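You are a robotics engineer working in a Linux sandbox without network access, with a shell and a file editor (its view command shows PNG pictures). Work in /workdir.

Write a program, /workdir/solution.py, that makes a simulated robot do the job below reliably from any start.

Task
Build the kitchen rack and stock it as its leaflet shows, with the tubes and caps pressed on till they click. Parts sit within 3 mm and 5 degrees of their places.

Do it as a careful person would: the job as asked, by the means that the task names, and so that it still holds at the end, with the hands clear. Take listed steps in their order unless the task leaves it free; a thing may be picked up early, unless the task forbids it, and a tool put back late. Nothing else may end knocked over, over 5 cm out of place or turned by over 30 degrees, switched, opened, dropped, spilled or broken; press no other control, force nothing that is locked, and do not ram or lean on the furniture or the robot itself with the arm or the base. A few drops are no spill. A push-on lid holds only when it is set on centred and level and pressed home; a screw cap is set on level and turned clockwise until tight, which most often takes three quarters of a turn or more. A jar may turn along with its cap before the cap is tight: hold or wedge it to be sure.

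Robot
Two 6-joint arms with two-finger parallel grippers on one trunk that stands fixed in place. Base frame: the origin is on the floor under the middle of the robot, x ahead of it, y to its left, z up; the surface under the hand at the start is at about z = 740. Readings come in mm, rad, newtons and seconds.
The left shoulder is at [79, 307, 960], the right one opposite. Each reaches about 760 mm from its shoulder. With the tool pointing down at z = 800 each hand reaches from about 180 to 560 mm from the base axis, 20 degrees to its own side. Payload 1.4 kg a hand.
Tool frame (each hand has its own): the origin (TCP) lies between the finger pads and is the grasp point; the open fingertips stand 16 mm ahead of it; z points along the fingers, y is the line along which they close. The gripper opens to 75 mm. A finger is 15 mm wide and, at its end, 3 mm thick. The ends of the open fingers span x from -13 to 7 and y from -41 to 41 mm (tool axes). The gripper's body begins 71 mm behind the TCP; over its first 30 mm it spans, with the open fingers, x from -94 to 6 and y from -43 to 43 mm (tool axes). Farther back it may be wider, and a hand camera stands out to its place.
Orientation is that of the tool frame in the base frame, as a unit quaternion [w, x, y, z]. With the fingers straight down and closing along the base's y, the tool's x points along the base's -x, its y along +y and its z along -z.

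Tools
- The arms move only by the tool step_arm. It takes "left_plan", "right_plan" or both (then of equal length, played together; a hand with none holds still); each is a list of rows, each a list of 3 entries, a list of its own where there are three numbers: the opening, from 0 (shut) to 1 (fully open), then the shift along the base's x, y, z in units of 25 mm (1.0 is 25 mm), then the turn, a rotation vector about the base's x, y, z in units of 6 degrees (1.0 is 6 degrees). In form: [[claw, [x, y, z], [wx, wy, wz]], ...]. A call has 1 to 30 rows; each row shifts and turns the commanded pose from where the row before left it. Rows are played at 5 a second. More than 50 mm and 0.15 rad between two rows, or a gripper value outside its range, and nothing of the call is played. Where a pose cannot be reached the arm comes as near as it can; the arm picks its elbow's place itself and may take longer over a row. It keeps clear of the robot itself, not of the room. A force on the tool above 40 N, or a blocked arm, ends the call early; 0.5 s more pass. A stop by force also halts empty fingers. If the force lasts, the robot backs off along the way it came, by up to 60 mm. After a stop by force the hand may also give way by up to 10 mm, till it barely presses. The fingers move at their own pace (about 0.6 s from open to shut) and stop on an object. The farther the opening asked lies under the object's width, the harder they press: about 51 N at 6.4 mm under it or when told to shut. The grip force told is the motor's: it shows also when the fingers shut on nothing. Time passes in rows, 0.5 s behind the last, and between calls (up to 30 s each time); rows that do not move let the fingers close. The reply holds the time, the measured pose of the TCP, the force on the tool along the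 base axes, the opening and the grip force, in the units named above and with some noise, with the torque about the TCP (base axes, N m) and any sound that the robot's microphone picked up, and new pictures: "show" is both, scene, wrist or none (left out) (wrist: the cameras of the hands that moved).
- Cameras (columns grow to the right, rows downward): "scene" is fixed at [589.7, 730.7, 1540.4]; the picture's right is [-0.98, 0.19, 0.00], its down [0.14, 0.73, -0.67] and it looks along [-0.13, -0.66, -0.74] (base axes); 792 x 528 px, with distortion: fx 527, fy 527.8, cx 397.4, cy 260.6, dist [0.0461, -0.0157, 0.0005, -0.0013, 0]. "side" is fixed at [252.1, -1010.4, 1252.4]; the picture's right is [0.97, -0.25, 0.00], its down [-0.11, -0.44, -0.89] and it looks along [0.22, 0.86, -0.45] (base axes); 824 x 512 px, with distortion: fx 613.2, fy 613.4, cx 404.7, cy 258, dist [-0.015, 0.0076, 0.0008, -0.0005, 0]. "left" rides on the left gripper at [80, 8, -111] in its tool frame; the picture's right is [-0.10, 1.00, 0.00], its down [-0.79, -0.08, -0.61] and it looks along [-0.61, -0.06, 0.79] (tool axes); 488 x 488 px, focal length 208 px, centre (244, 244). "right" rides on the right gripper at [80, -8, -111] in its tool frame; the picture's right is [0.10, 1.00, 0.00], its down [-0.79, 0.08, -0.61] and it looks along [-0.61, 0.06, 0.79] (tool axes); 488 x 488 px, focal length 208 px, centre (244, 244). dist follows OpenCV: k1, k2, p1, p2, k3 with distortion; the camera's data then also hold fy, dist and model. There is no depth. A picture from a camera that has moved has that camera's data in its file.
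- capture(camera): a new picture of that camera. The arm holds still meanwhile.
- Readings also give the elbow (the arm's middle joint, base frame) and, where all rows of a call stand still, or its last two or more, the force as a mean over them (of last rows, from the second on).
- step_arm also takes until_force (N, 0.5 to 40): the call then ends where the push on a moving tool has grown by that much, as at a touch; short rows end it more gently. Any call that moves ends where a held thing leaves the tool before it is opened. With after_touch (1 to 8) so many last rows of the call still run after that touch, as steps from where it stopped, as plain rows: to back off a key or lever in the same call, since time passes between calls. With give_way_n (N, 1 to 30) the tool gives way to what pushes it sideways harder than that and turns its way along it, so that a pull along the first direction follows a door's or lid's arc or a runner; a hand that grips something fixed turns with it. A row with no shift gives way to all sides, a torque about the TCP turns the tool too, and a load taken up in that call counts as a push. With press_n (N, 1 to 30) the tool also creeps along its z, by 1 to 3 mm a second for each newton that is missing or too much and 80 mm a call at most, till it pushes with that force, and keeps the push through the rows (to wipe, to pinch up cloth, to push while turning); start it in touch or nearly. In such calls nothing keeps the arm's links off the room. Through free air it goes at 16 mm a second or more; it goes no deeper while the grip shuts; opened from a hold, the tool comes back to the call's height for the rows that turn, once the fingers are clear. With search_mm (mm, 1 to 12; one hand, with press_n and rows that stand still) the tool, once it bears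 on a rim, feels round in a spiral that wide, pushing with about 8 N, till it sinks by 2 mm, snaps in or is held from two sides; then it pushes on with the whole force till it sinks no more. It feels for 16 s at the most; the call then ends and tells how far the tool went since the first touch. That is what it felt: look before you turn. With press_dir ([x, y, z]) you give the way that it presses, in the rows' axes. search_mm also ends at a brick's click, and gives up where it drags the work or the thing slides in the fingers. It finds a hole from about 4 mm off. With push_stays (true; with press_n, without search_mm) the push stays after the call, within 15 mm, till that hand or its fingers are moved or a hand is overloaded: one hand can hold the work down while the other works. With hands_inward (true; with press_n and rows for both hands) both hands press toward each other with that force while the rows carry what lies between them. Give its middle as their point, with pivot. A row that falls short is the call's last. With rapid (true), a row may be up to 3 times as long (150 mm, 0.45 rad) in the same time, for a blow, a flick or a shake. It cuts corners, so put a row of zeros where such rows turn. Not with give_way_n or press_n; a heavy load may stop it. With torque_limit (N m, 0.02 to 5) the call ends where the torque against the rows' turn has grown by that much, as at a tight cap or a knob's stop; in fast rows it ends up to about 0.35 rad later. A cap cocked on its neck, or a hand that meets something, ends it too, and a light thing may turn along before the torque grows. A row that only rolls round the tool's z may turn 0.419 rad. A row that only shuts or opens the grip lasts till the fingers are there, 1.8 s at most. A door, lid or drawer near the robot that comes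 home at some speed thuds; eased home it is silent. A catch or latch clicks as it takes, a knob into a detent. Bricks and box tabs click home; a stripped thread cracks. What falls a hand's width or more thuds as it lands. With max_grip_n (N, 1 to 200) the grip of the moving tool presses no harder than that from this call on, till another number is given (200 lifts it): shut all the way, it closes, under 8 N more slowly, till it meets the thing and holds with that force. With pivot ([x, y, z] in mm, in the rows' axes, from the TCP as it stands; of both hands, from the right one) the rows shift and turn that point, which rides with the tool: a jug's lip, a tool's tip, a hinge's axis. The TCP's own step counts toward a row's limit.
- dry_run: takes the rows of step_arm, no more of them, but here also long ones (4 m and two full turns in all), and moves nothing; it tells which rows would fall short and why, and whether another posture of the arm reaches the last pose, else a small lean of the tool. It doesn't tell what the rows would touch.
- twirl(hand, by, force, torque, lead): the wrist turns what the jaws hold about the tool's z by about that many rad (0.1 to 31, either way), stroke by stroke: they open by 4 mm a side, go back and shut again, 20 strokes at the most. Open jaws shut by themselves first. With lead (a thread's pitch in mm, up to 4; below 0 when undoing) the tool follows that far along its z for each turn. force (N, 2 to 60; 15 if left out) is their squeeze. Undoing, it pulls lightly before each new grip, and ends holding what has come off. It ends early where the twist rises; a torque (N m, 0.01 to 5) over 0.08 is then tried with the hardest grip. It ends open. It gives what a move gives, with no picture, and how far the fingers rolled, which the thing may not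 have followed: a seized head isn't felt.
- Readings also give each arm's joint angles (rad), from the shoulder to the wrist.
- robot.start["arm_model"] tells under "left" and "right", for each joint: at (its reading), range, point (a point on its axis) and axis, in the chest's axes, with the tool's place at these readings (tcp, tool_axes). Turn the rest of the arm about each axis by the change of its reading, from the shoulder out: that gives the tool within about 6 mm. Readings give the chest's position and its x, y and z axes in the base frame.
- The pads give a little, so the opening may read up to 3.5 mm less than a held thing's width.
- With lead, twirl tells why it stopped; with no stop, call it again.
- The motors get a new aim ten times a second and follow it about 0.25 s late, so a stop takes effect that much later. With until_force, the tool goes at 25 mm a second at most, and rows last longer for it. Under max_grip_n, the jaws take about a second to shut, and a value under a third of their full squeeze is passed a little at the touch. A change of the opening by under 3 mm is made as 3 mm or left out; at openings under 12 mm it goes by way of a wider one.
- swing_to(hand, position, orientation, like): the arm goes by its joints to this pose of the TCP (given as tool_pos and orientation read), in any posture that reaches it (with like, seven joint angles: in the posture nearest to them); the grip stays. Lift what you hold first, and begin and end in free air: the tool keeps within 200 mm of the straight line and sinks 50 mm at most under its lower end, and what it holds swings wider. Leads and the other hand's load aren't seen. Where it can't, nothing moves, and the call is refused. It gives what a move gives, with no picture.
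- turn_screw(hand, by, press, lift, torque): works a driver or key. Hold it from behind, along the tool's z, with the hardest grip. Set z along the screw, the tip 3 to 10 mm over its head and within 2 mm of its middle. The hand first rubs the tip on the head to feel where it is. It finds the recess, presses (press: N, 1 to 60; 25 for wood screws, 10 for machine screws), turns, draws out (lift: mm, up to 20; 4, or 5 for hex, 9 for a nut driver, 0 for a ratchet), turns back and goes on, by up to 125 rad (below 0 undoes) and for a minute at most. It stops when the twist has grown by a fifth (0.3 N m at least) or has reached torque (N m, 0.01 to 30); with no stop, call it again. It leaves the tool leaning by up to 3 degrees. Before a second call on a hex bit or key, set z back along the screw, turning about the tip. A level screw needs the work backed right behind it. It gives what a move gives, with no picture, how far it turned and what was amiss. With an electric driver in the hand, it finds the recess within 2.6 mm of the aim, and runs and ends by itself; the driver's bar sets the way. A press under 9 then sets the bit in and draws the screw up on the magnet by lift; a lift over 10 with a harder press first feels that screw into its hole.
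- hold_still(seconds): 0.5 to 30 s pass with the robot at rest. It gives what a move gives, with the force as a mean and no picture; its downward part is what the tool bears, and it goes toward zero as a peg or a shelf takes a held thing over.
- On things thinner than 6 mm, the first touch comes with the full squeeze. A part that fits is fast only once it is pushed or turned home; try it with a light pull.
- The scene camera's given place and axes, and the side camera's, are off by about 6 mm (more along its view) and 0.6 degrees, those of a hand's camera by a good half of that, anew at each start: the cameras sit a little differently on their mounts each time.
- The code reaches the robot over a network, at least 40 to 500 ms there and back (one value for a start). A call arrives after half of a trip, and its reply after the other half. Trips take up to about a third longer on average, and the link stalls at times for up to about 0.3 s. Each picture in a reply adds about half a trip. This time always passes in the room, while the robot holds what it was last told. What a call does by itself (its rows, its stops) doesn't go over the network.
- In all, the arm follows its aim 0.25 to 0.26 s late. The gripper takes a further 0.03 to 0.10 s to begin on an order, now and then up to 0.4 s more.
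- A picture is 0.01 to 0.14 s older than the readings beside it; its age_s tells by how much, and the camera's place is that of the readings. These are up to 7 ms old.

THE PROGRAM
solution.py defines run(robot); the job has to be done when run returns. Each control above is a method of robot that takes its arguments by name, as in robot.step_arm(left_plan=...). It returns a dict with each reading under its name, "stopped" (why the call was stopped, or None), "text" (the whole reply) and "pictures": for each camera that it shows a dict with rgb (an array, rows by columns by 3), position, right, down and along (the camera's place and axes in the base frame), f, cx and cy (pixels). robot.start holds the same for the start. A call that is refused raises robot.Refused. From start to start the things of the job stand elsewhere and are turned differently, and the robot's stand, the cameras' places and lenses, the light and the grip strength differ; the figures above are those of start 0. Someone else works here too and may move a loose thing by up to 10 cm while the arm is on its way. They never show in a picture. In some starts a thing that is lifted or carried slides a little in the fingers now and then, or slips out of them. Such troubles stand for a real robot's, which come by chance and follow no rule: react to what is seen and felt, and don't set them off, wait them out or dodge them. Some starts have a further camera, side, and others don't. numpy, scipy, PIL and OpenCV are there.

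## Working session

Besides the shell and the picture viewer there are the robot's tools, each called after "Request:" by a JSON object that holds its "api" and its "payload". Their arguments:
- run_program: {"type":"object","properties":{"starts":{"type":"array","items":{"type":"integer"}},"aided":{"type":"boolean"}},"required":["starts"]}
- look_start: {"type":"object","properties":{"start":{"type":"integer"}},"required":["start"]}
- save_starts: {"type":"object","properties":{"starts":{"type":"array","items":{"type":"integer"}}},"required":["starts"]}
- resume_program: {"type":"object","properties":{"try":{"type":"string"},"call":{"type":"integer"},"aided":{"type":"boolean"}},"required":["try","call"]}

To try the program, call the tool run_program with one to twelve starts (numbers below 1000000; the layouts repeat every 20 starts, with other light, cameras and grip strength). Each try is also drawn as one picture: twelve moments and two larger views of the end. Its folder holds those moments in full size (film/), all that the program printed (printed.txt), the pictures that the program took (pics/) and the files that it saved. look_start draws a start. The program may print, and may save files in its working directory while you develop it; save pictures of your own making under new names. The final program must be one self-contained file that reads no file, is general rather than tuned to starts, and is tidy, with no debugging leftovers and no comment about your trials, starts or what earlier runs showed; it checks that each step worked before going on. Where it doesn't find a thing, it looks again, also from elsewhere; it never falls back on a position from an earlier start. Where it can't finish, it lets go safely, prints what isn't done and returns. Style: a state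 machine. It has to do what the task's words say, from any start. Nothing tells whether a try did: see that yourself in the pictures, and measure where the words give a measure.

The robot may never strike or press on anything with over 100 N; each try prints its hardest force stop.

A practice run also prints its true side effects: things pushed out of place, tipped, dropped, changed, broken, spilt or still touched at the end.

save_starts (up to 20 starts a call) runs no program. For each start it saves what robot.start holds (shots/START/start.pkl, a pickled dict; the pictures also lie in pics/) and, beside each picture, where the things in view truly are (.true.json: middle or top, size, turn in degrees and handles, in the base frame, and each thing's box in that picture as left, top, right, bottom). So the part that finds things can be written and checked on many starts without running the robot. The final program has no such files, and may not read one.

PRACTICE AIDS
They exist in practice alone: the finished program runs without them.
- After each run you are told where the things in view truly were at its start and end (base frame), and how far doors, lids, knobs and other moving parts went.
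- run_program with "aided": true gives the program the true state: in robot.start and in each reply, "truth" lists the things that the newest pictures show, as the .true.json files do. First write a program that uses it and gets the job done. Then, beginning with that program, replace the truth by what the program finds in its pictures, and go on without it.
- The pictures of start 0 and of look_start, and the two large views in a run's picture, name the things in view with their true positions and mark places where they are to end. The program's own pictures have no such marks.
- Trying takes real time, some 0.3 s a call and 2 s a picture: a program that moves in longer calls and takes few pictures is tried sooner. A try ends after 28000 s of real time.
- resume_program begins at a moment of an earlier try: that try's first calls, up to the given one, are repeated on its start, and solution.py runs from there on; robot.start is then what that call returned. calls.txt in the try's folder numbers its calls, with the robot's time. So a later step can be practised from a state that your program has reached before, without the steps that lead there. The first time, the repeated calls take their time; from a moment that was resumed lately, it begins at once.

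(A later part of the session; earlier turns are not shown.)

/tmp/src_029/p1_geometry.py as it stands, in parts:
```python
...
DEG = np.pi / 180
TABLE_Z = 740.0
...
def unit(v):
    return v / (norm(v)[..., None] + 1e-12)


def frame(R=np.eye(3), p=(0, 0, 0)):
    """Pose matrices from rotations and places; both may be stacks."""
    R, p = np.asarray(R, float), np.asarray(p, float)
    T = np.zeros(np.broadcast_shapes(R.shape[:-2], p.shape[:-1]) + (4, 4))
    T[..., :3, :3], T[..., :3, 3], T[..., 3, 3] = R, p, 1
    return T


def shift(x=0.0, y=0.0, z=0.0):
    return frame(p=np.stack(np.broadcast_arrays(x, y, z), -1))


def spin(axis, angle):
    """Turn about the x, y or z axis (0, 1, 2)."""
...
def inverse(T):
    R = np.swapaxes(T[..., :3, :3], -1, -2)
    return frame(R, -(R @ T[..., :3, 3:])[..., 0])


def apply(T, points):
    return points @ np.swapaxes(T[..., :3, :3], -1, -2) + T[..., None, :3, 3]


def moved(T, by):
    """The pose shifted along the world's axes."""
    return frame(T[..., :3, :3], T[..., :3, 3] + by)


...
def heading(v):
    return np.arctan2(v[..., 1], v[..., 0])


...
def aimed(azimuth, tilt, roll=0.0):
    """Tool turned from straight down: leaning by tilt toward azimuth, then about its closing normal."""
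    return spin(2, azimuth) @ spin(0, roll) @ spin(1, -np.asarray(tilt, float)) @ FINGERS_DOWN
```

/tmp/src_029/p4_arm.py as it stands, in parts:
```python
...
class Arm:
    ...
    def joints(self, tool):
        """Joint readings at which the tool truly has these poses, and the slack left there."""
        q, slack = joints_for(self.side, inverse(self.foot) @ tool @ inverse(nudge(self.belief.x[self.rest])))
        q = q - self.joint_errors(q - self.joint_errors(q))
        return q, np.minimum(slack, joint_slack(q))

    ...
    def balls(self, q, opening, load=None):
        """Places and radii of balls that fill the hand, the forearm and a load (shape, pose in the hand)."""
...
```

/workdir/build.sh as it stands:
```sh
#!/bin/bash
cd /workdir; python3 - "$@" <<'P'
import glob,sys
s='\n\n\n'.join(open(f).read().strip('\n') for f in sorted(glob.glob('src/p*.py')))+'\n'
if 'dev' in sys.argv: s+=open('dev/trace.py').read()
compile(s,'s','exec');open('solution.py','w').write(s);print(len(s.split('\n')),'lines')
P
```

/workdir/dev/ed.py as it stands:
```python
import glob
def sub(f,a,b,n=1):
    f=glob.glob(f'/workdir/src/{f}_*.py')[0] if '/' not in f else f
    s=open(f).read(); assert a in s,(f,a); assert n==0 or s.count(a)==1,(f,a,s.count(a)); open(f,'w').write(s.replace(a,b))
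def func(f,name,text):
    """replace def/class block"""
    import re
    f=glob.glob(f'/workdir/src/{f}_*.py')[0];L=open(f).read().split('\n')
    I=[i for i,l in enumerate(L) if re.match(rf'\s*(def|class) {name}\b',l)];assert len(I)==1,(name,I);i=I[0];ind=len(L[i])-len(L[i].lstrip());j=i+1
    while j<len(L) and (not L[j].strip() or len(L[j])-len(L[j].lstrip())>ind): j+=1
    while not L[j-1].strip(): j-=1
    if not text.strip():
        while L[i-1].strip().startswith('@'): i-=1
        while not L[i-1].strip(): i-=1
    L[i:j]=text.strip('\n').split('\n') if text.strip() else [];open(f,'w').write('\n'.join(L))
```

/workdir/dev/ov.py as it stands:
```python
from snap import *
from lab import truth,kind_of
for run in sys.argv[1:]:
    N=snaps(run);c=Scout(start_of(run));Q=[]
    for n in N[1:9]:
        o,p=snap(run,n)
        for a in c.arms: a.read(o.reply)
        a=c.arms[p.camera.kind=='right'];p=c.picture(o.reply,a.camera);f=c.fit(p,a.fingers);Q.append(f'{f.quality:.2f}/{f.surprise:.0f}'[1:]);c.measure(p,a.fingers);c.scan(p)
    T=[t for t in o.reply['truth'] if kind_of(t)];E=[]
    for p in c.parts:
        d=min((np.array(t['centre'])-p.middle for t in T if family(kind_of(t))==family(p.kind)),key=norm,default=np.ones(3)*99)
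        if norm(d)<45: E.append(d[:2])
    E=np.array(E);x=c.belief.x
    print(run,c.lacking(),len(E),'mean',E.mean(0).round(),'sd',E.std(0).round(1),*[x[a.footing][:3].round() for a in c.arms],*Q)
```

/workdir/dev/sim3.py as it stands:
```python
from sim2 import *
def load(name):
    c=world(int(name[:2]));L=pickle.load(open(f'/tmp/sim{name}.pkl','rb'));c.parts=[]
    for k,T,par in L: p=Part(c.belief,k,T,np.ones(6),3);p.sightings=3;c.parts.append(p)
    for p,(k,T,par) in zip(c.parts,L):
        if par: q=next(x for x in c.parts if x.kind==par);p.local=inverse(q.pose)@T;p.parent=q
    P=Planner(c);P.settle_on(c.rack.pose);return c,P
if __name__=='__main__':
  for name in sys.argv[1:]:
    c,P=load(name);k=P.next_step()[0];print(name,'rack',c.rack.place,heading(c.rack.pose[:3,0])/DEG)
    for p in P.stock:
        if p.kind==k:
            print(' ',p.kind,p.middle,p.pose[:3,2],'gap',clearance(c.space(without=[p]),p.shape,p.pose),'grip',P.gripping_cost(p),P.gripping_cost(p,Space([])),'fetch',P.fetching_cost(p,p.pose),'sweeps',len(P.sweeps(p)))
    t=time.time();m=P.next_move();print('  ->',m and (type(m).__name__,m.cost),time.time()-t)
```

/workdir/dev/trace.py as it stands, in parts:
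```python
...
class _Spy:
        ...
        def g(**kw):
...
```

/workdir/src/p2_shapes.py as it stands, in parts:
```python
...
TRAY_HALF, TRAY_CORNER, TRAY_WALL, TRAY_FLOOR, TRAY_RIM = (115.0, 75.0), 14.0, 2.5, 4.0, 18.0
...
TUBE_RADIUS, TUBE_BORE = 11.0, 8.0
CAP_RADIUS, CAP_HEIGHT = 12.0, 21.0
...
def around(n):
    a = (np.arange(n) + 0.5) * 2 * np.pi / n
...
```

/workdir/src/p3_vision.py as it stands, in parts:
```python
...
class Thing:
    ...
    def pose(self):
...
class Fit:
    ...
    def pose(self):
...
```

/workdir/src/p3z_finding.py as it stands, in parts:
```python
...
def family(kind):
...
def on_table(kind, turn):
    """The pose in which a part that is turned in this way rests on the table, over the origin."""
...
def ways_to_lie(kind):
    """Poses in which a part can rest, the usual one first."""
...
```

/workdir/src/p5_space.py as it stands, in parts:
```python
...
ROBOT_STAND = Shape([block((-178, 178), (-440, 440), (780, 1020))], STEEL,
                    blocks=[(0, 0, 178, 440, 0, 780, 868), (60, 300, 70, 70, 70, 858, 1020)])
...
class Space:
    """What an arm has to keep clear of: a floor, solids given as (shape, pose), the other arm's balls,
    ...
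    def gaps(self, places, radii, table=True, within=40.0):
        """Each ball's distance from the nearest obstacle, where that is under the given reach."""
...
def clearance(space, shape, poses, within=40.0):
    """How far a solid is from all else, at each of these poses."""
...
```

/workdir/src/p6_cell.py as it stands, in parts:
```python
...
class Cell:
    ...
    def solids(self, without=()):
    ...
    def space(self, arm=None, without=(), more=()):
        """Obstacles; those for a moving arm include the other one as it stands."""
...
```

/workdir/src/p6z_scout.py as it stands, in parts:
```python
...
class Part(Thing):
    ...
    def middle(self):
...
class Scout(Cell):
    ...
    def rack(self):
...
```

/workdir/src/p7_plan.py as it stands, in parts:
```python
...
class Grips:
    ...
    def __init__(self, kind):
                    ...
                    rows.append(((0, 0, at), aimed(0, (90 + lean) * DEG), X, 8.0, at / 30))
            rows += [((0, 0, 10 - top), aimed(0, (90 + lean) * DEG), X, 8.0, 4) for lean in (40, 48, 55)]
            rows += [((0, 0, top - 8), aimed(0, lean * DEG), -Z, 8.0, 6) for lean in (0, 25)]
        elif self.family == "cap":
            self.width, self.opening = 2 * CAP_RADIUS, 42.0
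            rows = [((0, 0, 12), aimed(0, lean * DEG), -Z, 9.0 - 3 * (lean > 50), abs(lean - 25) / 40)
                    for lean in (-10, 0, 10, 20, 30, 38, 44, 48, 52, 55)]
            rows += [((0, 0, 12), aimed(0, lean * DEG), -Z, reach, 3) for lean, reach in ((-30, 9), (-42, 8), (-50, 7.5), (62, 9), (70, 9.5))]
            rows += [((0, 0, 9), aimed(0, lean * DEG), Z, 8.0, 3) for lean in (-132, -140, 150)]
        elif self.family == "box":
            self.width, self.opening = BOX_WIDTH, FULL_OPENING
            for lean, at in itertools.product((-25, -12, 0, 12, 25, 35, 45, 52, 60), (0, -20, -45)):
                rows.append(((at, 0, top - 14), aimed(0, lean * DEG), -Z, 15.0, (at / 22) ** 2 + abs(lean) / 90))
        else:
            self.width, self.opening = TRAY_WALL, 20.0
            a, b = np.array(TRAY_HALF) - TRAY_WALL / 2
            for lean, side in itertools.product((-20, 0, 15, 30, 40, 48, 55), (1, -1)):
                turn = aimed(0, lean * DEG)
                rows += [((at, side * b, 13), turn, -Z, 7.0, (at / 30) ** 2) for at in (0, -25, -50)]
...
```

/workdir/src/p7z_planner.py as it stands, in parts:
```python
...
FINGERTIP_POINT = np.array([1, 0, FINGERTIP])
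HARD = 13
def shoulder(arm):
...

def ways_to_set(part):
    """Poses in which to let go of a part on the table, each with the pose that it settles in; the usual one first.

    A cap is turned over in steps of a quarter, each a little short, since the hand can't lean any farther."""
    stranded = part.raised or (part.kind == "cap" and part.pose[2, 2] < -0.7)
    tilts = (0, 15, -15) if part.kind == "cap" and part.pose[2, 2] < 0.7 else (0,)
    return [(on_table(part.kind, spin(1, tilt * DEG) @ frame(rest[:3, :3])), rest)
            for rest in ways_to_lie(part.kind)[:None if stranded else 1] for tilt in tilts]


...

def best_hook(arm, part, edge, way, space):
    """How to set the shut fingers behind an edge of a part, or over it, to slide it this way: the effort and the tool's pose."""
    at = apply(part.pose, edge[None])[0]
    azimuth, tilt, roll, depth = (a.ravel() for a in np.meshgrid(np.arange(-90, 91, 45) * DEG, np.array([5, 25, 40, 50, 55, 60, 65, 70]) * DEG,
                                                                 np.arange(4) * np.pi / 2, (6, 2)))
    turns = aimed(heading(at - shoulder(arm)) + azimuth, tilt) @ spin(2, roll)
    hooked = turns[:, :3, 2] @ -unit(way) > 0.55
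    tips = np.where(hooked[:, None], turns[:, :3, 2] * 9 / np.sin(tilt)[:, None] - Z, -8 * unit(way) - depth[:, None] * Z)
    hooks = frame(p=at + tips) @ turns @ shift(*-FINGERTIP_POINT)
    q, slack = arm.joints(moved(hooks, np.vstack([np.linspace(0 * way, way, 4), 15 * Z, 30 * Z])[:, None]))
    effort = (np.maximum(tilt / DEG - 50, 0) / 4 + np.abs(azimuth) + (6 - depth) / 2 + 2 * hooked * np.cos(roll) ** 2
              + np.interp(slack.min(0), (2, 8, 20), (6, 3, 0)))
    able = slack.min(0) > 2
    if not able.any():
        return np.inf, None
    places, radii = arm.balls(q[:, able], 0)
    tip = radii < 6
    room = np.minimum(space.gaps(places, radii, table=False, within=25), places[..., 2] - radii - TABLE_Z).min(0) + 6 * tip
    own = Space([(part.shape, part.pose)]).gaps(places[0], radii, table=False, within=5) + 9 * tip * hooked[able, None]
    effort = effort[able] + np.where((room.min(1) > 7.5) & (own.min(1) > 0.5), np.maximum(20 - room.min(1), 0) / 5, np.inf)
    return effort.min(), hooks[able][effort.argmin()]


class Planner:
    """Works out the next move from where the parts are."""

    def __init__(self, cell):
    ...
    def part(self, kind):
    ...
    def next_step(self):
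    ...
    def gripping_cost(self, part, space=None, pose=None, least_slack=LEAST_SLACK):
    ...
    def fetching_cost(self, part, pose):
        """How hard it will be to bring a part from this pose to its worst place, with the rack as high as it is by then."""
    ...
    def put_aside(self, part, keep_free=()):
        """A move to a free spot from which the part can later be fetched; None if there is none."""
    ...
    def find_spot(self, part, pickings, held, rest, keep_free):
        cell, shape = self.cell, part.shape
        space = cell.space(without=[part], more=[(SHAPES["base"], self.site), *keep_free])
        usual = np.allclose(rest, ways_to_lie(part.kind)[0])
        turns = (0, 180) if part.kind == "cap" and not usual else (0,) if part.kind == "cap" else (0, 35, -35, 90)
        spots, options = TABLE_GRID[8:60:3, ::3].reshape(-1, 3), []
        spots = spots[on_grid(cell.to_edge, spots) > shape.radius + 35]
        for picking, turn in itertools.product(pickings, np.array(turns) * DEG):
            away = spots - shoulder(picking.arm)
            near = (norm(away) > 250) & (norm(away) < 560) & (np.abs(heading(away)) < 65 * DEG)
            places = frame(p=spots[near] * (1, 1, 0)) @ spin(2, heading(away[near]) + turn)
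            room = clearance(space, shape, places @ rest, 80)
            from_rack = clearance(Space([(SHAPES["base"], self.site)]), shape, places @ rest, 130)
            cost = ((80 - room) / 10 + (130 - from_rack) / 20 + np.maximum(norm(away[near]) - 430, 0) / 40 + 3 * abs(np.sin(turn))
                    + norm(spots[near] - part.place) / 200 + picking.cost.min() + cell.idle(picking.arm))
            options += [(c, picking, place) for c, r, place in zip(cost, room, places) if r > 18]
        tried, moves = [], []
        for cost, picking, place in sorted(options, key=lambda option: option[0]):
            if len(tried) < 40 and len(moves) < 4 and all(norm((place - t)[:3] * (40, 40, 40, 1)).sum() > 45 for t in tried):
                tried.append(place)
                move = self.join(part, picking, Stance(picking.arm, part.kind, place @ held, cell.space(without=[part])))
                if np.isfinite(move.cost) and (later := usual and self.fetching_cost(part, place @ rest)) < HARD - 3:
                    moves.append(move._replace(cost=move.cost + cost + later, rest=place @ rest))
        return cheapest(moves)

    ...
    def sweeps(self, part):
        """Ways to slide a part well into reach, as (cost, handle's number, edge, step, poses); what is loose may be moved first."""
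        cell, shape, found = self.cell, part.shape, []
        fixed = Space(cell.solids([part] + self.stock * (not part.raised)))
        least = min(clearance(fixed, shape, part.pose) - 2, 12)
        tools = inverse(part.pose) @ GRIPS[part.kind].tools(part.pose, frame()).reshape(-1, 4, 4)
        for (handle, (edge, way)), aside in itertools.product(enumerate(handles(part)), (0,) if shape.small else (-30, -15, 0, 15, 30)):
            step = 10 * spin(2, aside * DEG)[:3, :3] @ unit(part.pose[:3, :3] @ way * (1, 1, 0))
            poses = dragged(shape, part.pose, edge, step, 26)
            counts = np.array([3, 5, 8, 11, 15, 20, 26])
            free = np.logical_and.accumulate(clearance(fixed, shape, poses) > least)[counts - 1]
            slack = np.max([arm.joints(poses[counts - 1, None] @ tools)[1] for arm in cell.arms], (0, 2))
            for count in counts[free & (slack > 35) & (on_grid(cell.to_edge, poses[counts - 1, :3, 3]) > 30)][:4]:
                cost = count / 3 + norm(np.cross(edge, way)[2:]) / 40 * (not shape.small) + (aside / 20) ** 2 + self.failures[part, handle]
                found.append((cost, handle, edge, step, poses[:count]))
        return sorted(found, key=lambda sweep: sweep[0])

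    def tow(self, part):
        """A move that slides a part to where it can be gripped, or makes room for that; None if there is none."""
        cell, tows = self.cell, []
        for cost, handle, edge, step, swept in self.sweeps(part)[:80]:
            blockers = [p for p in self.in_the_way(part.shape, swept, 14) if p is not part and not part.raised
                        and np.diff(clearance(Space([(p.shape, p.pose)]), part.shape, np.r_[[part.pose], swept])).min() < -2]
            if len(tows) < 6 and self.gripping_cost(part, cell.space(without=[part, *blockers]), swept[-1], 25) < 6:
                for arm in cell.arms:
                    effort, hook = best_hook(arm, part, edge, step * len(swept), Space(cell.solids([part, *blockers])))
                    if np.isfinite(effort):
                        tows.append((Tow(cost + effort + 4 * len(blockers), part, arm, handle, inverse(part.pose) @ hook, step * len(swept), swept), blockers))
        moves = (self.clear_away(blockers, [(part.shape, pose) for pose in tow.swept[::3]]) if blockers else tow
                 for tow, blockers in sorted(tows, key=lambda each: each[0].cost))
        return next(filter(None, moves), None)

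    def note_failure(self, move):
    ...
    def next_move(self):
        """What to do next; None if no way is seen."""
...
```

```bash
cd /workdir/dev; export OMP_NUM_THREADS=1; cat > sim4.py <<'P'
from sim3 import *
for name in sys.argv[1:]:
    c,P=load(name);k=P.next_step()[0];print(name,'rack',c.rack.place,heading(c.rack.pose[:3,0])/DEG)
    for p in P.stock:
        if p.kind==k and P.gripping_cost(p)>HARD:
            print(' ',p.kind,p.middle,p.pose[:3,2],'in rack',apply(inverse(c.rack.pose),p.middle[None])[0],'sweeps',len(P.sweeps(p)))
            # brute force: fingertip on top / around
            sp=Space(c.solids([p])+[(ROBOT_STAND,frame())])
            az,ti,ro=(a.ravel() for a in np.meshgrid(np.arange(0,360,20)*DEG,np.array([10,25,40,50,60,70])*DEG,np.arange(8)*np.pi/4))
            turns=aimed(az,ti)@spin(2,ro);s=''
            for w in around(12):
                H=frame(p=p.middle-w*20+Z*4)@turns@shift(*-FINGERTIP_POINT);n=0
                for arm in c.arms:
                    q,sl=arm.joints(moved(H,np.array([0*w,30*w,30*Z])[:,None]));ok=sl.min(0)>4
                    pl,r=arm.balls(q[:,ok],0);room=np.minimum(sp.gaps(pl,r,table=False,within=25),pl[...,2]-r-TABLE_Z).min(0)+6*(r<6);n+=(room.min(1)>7.5).sum()
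                free=clearance(sp,p.shape,moved(p.pose,w*40))>-2
                s+=f' {heading(w)/DEG:.0f}:{n if free else "-"}'
            print('   ',s)
P
python3 sim4.py 00_100 07_107 17_117 18_118 01_201 15_215
```

```text
00_100 rack [340. 140. 743.] 90.0
  short tube [251.31  62.79 751.24] [0.13 0.99 0.01] in rack [-77.21  88.69   8.24] sweeps 7
     15:- 45:- 75:- 105:0 135:0 165:0 -165:0 -135:0 -105:0 -75:- -45:- -15:-
07_107 rack [370.  50. 743.] 0.0
  cap [454.92 -36.76 752.  ] [-0.95 -0.24  0.2 ] in rack [ 84.92 -86.76   9.  ] sweeps 8
     15:30 45:- 75:- 105:- 135:- 165:- -165:25 -135:0 -105:0 -75:0 -45:0 -15:23
17_117 rack [390.   0. 743.] 80.0
  cap [290.67 -67.51 752.  ] [0.99 0.12 0.02] in rack [-83.73  86.09   9.  ] sweeps 8
     15:- 45:- 75:- 105:0 135:0 165:0 -165:0 -135:0 -105:2 -75:- -45:- -15:-
18_118 rack [370. -10. 743.] 0.0
  cap [496.9   32.19 752.  ] [ 0.  0. -1.] in rack [126.9   42.19   9.  ] sweeps 25
     15:0 45:0 75:0 105:- 135:- 165:- -165:- -135:- -105:- -75:0 -45:0 -15:0
01_201 rack [370.  90. 743.] 0.0
  cap [372.3  -12.05 752.  ] [-0.95  0.31  0.  ] in rack [   2.3  -102.05    9.  ] sweeps 8
     15:57 45:- 75:- 105:- 135:- 165:59 -165:51 -135:34 -105:31 -75:32 -45:37 -15:50
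15_215 rack [450. -60. 743.] 90.0
  cap [537.18 103.02 752.  ] [ 0.99 -0.1   0.  ] in rack [163.02 -87.18   9.  ] sweeps 12
     15:51 45:42 75:37 105:37 135:45 165:50 -165:55 -135:52 -105:49 -75:51 -45:55 -15:58
```

```bash
cd /workdir/dev; export OMP_NUM_THREADS=1; cat > sim5.py <<'P'
from sim3 import *
for name in sys.argv[1:]:
    c,P=load(name);k=P.next_step()[0];print(name,'rack',c.rack.place,heading(c.rack.pose[:3,0])/DEG)
    for p in P.stock:
        if p.kind==k and P.fetching_cost(p,p.pose)>HARD:
            print(' ',p.middle,p.pose[:3,2],'grip',P.gripping_cost(p),'aside',P.put_aside(p) is not None)
            for cost,h,edge,step,sw in P.sweeps(p)[:14]:
                print('   ',h,step,len(sw),f'{P.gripping_cost(p,c.space(without=[p]),sw[-1],25):.1f}',[round(float(best_hook(a,p,edge,step*len(sw),Space(c.solids([p])))[0]),1) for a in c.arms])
P
python3 sim5.py 07_107 01_201 15_215
```

```text
07_107 rack [370.  50. 743.] 0.0
  [454.92 -36.76 752.  ] [-0.95 -0.24  0.2 ] grip inf aside False
    0 [-9.69 -2.47  0.  ] 3 inf [inf, inf]
    2 [ 2.47 -9.69  0.  ] 3 inf [inf, inf]
    0 [-9.69 -2.47  0.  ] 5 inf [inf, inf]
    2 [ 2.47 -9.69  0.  ] 5 2.8 [inf, inf]
    0 [-9.69 -2.47  0.  ] 8 inf [inf, inf]
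    2 [ 2.47 -9.69  0.  ] 8 0.8 [inf, inf]
    0 [-9.69 -2.47  0.  ] 11 inf [inf, inf]
    2 [ 2.47 -9.69  0.  ] 11 1.5 [inf, inf]
01_201 rack [370.  90. 743.] 0.0
  [372.3  -12.05 752.  ] [-0.95  0.31  0.  ] grip inf aside False
    1 [ 9.51 -3.08  0.  ] 3 inf [7.2, 2.0]
    2 [-3.08 -9.51  0.  ] 3 inf [inf, 1.2]
    1 [ 9.51 -3.08  0.  ] 5 inf [12.9, 2.0]
    2 [-3.08 -9.51  0.  ] 5 inf [inf, 1.2]
    1 [ 9.51 -3.08  0.  ] 8 inf [12.9, 2.0]
    2 [-3.08 -9.51  0.  ] 8 6.4 [inf, 1.2]
    1 [ 9.51 -3.08  0.  ] 11 inf [inf, 2.0]
    2 [-3.08 -9.51  0.  ] 11 inf [inf, 1.2]
15_215 rack [450. -60. 743.] 90.0
  [537.18 103.02 752.  ] [ 0.99 -0.1   0.  ] grip inf aside False
    0 [ 9.95 -1.05  0.  ] 3 inf [0.6, inf]
    1 [-9.95  1.05  0.  ] 3 inf [2.8, inf]
    2 [1.05 9.95 0.  ] 3 inf [1.6, inf]
    0 [ 9.95 -1.05  0.  ] 5 inf [0.6, inf]
    1 [-9.95  1.05  0.  ] 5 inf [2.8, inf]
    2 [1.05 9.95 0.  ] 5 inf [1.6, inf]
    0 [ 9.95 -1.05  0.  ] 8 inf [0.6, inf]
    1 [-9.95  1.05  0.  ] 8 inf [2.8, inf]
    2 [1.05 9.95 0.  ] 8 inf [1.6, inf]
    0 [ 9.95 -1.05  0.  ] 11 inf [0.5, inf]
    1 [-9.95  1.05  0.  ] 11 inf [2.8, inf]
    2 [1.05 9.95 0.  ] 11 inf [1.6, inf]
```

```bash
cd /workdir/dev; export OMP_NUM_THREADS=1; cat > sim4.py <<'P'
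from sim3 import *
for name in sys.argv[1:]:
    c,P=load(name);k=P.next_step()[0];print(name,'rack',c.rack.place,heading(c.rack.pose[:3,0])/DEG)
    for p in P.stock:
        if p.kind==k and P.gripping_cost(p)>HARD:
            print(' ',p.kind,p.middle,p.pose[:3,2],'in rack',apply(inverse(c.rack.pose),p.middle[None])[0])
            sp=Space(c.solids([p])+[(ROBOT_STAND,frame())])
            az,ti,ro=(a.ravel() for a in np.meshgrid(np.arange(0,360,15)*DEG,np.array([10,25,40,50,60,70])*DEG,np.arange(8)*np.pi/4))
            turns=aimed(az,ti)@spin(2,ro);s=''
            for w in np.array([X,-X,Y,-Y,0*X])@c.rack.pose[:3,:3].T:
                ext=-(apply(p.pose,p.shape.corners)-p.middle)@w
                H=frame(p=p.middle-w*(ext.max()+7)+Z*(4 if w.any() else 12))@turns@shift(*-FINGERTIP_POINT);n=0;ex=[]
                for arm in c.arms:
                    q,sl=arm.joints(moved(H,np.array([0*w,30*w,30*Z])[:,None]));ok=sl.min(0)>4
                    pl,r=arm.balls(q[:,ok],0);room=np.minimum(sp.gaps(pl,r,table=False,within=25),pl[...,2]-r-TABLE_Z).min(0)+6*(r<6);g=room.min(1)>7.5;n+=g.sum()
                    ex+=[(arm.name[0],*np.round(np.array([az[ok][i],ti[ok][i],ro[ok][i]])/DEG).astype(int).tolist()) for i in np.flatnonzero(g)[:2]]
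                print('   ',w,n,ex, clearance(sp,p.shape,moved(p.pose,w*40)))
P
python3 sim4.py 00_100 17_117 18_118
```

```text
00_100 rack [340. 140. 743.] 90.0
  short tube [251.31  62.79 751.24] [0.13 0.99 0.01] in rack [-77.21  88.69   8.24]
    [0. 1. 0.] 1 [('r', 75, 40, 135)] -0.10691650248179485
    [-0. -1.  0.] 0 [] -0.10691650248179485
    [-1.  0.  0.] 0 [] 31.08939586767702
    [ 1. -0.  0.] 0 [] -17.402057188688676
    [0. 0. 0.] 0 [] -0.10691650248179485
17_117 rack [390.   0. 743.] 80.0
  cap [290.67 -67.51 752.  ] [0.99 0.12 0.02] in rack [-83.73  86.09   9.  ]
    [0.17 0.98 0.  ] 4 [('r', 0, 25, 270), ('r', 15, 25, 270)] -0.906738890460872
    [-0.17 -0.98  0.  ] 3 [('r', 0, 25, 270), ('r', 15, 25, 270)] 6.441386642859857
    [-0.98  0.17  0.  ] 0 [] 39.09326110953913
    [ 0.98 -0.17  0.  ] 0 [] -7.0
    [0. 0. 0.] 6 [('l', 300, 40, 45), ('r', 0, 25, 270), ('r', 15, 25, 270)] -0.906738890460872
18_118 rack [370. -10. 743.] 0.0
  cap [496.9   32.19 752.  ] [ 0.  0. -1.] in rack [126.9   42.19   9.  ]
    [1. 0. 0.] 0 [] 39.89619470121943
    [-1.  0.  0.] 0 [] -7.0
    [0. 1. 0.] 2 [('l', 255, 60, 315), ('l', 270, 60, 270)] 5.761497305791618
    [ 0. -1.  0.] 7 [('l', 255, 40, 225), ('l', 270, 40, 225)] -0.10380529878057132
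    [0. 0. 0.] 10 [('l', 240, 40, 135), ('l', 255, 40, 225)] -0.10380529878057132
```

```bash
cd /workdir/dev; export OMP_NUM_THREADS=1; python3 - <<'P'
from ed import *
func('p7z','handles','''
def handles(part, rack):
    """Points on a part's top edge by which it can be slid along, each with the way that it then goes; in the part's axes.

    Among the ways of a small part are those along the rack's walls, against which it may have rolled."""
    shape, up = part.shape, part.pose[2, :3]
    if family(part.kind) == "box":
        a, b, top = shape.high
        return [(np.array(edge), s * way) for s in (1, -1)
                for edge, way in [((-s * a, 0, top), X)] + [((along, -s * b, top), Y) for along in np.linspace(-78, 78, 7)]]
    if not shape.small:
        a, b = np.array(TRAY_HALF) - TRAY_WALL
        return [(np.array(edge), s * way) for s in (1, -1)
                for edge, way in [((s * a, 0, TRAY_RIM), X)] + [((along, s * b, TRAY_RIM), Y) for along in (-50, 0, 50)]]
    ways = (inverse(part.pose) @ rack.pose @ spin(2, np.arange(12) * np.pi / 6))[:, :3, 0]
    if part.kind == "cap":
        return [(shape.middle + (up - way) * CAP_RADIUS, way) for way in ways]
    faces = [Z, -Z, np.cross(up, Z), np.cross(Z, up)] * (not part.upright)
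    return [(up * TUBE_RADIUS - face * (shape.corners @ face).max(), ways[(ways @ face).argmax()]) for face in faces]
''')
sub('p7z','enumerate(handles(part))','enumerate(handles(part, cell.rack))')
func('p7z','best_hook','''
def best_hook(arm, part, edge, way, space):
    """How to set the shut fingers behind an edge of a part, or over it, to slide it this way: the effort and the tool's pose."""
    at, fine = apply(part.pose, edge[None])[0], 1 + part.shape.small
    azimuth, tilt, roll, depth = (a.ravel() for a in np.meshgrid(
        np.linspace(-90, 90, 8 * fine - 3) * DEG, np.array([5, 25, 40, 50, 55, 60, 65, 70]) * DEG, np.arange(0, 360, 90 / fine) * DEG, (6, 2)))
    turns = aimed(heading(at - shoulder(arm)) + azimuth, tilt) @ spin(2, roll)
    hooked = turns[:, :3, 2] @ -unit(way) > 0.55
    tips = np.where(hooked[:, None], turns[:, :3, 2] * 9 / np.sin(tilt)[:, None] - Z, -8 * unit(way) - depth[:, None] * Z)
    hooks = frame(p=at + tips) @ turns @ shift(*-FINGERTIP_POINT)
    q, slack = arm.joints(moved(hooks, np.vstack([np.linspace(0 * way, way, 4), 15 * Z, 30 * Z])[:, None]))
    effort = (np.maximum(tilt / DEG - 50, 0) / 4 + np.abs(azimuth) + (6 - depth) / 2 + 2 * hooked * np.cos(roll) ** 2
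              + np.interp(slack.min(0), (2, 8, 20), (6, 3, 0)))
    room = np.where(slack.min(0) > 2, 20.0, 0)
    for stage, joints in enumerate(q):
        if not (able := room > 7.5).any():
            break
        places, radii = arm.balls(joints[able], 0)
        tip = radii < 6
        gaps = np.minimum(space.gaps(places, radii, table=False, within=25), places[..., 2] - radii - TABLE_Z) + 6 * tip
        if stage == 0:
            gaps *= Space([(part.shape, part.pose)]).gaps(places, radii, table=False, within=5) + 9 * tip * hooked[able, None] > 0.5
        room[able] = np.minimum(room[able], gaps.min(1))
    effort += np.where(room > 7.5, (20 - room) / 5, np.inf)
    return effort.min(), hooks[effort.argmin()]
''')
sub('p7z','''effort, hook = best_hook(arm, part, edge, step * len(swept), Space(cell.solids([part, *blockers])))''','''space = Space(cell.solids([part, *blockers]) + [(ROBOT_STAND, frame())])
                    effort, hook = best_hook(arm, part, edge, step * len(swept), space)''')
sub('p7','''            rows += [((0, 0, 9), aimed(0, lean * DEG), Z, 8.0, 3) for lean in (-132, -140, 150)]
''','''            rows += [((0, 0, 9), aimed(0, lean * DEG), Z, 8.0, 3) for lean in (-132, -140, 150)]
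            rows += [((0, 0, 10.5), aimed(0, s * lean * DEG), s * X, 8.0, 3) for lean in (60, 85, 110, 130) for s in (1, -1)]
''')
func('p7z','ways_to_set','''
def ways_to_set(part):
    """Poses in which to let go of a part on the table, each with the pose that it settles in; the usual one first.

    A cap is turned over in steps of a quarter, each a little short, since the hand can't lean any farther."""
    toppled = part.kind == "cap" and part.pose[2, 2] < 0.7
    return [(on_table(part.kind, spin(1, tilt * DEG) @ frame(rest[:3, :3])), rest)
            for rest in ways_to_lie(part.kind)[:None if part.raised or toppled else 1] for tilt in ((0, 15, -15) if toppled else (0,))]
''')
sub('p7z','''        usual = np.allclose(rest, ways_to_lie(part.kind)[0])
        turns = (0, 180) if part.kind == "cap" and not usual else (0,) if part.kind == "cap" else (0, 35, -35, 90)
''','''        usual = np.allclose(rest, ways_to_lie(part.kind)[0])
        halfway = not usual and (part.raised or part.pose[2, 2] < -0.7)
        turns = (0, 35, -35, 90) if part.kind != "cap" else (0,) if usual else (0, 180, 90, -90)
''')
sub('p7z','(later := usual and self.fetching_cost(part, place @ rest))','(later := 0 if halfway else self.fetching_cost(part, place @ rest))')
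sub('p7z','+ 3 * abs(np.sin(turn))','+ 3 * usual * abs(np.sin(turn))')
P
cat > sim6.py <<'P'
from sim3 import *
for name in sys.argv[1:]:
    c,P=load(name);out=[name];t=time.time()
    for n in range(14):
        if not P.next_step(): break
        m=P.next_move()
        if m is None: out.append('NONE');break
        if isinstance(m,Tow):
            H=m.part.pose@m.hook;out.append(f'TOW{m.part.kind[:2]}{m.arm.name[0].upper()}(t{np.degrees(np.arccos(-H[2,2])):.0f} {m.way.round()})');m.part.local=m.swept[-1];P.note_failure(m)
        elif m.tray is None: m.part.local=m.rest;out.append(f'>{m.part.kind[:2]}{m.arm.name[0].upper()}{m.cost:.0f}{m.rest[:3,2].round(1)}')
        else: m.part.local=shift(*m.place);m.part.parent=m.tray;out.append('.')
    print(*out,f'{time.time()-t:.0f}s',flush=True)
P
python3 sim6.py 00_100 07_107 17_117 & python3 sim6.py 18_118 01_201 15_215 06_206; wait
```

```text
00_100 NONE 5s
07_107 TOWcaR(t50 [80.  0.  0.]) >caR17[ 0.3 -0.9  0. ] . . 27s
17_117 TOWcaR(t25 [ -19. -108.    0.]) >caR17[0. 0. 1.] . . 10s
18_118 TOWcaL(t50 [ 0. 50.  0.]) >caL8[-0.2 -1.   0. ] >caL10[0.2 1.  0. ] >caL9[0. 0. 1.] . . 49s
01_201 TOWcaR(t50 [ 15. -26.   0.]) >caR14[ 0.4 -0.9  0. ] . . 24s
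15_215 >caL18[0.1 1.  0. ] . . 16s
06_206 NONE 1s
```

```bash
cd /workdir; ./build.sh dev; cd dev; export OMP_NUM_THREADS=1; (python3 sim1.py 0 3 8 2>&1 | cut -c1-250) & python3 ov.py 029_32 | cut -c1-200; wait; df -h /workdir | tail -1
```

```text
2504 lines
029_32 ['orange shelf'] 15 mean [ 0. -1.] sd [1.9 4.5] [-1.  5.  2.] [ 1. -5.  3.] .87/1 .89/1 .89/1 .82/1 .82/0 .82/0 .79/0 .80/0
3/0: site [340. -40.] 80 >shL5 >shR5 >baL1 >orR11 TOWyeL(t65 sl20 l260) L1 L1 L1 L8 L2 L4 R2 R1 L2 R3(h19) R2 R1 L3 R3 L3 L3 R3 OK 14s
8/0: site [370.  20.] 0 >caL6 >shR7 >baL1 >shL11 >shR11 TOWyeL(t40 sl31 l80) >yeR16 >blL9 L1 L3 L3 >beL13 >loL18 L1 L1 L1 R2 L2 R5 R9 R2 R2 R3 L3 L3 L3 R1 OK 16s
/dev/vda        252G   12G   70G  15% /
```

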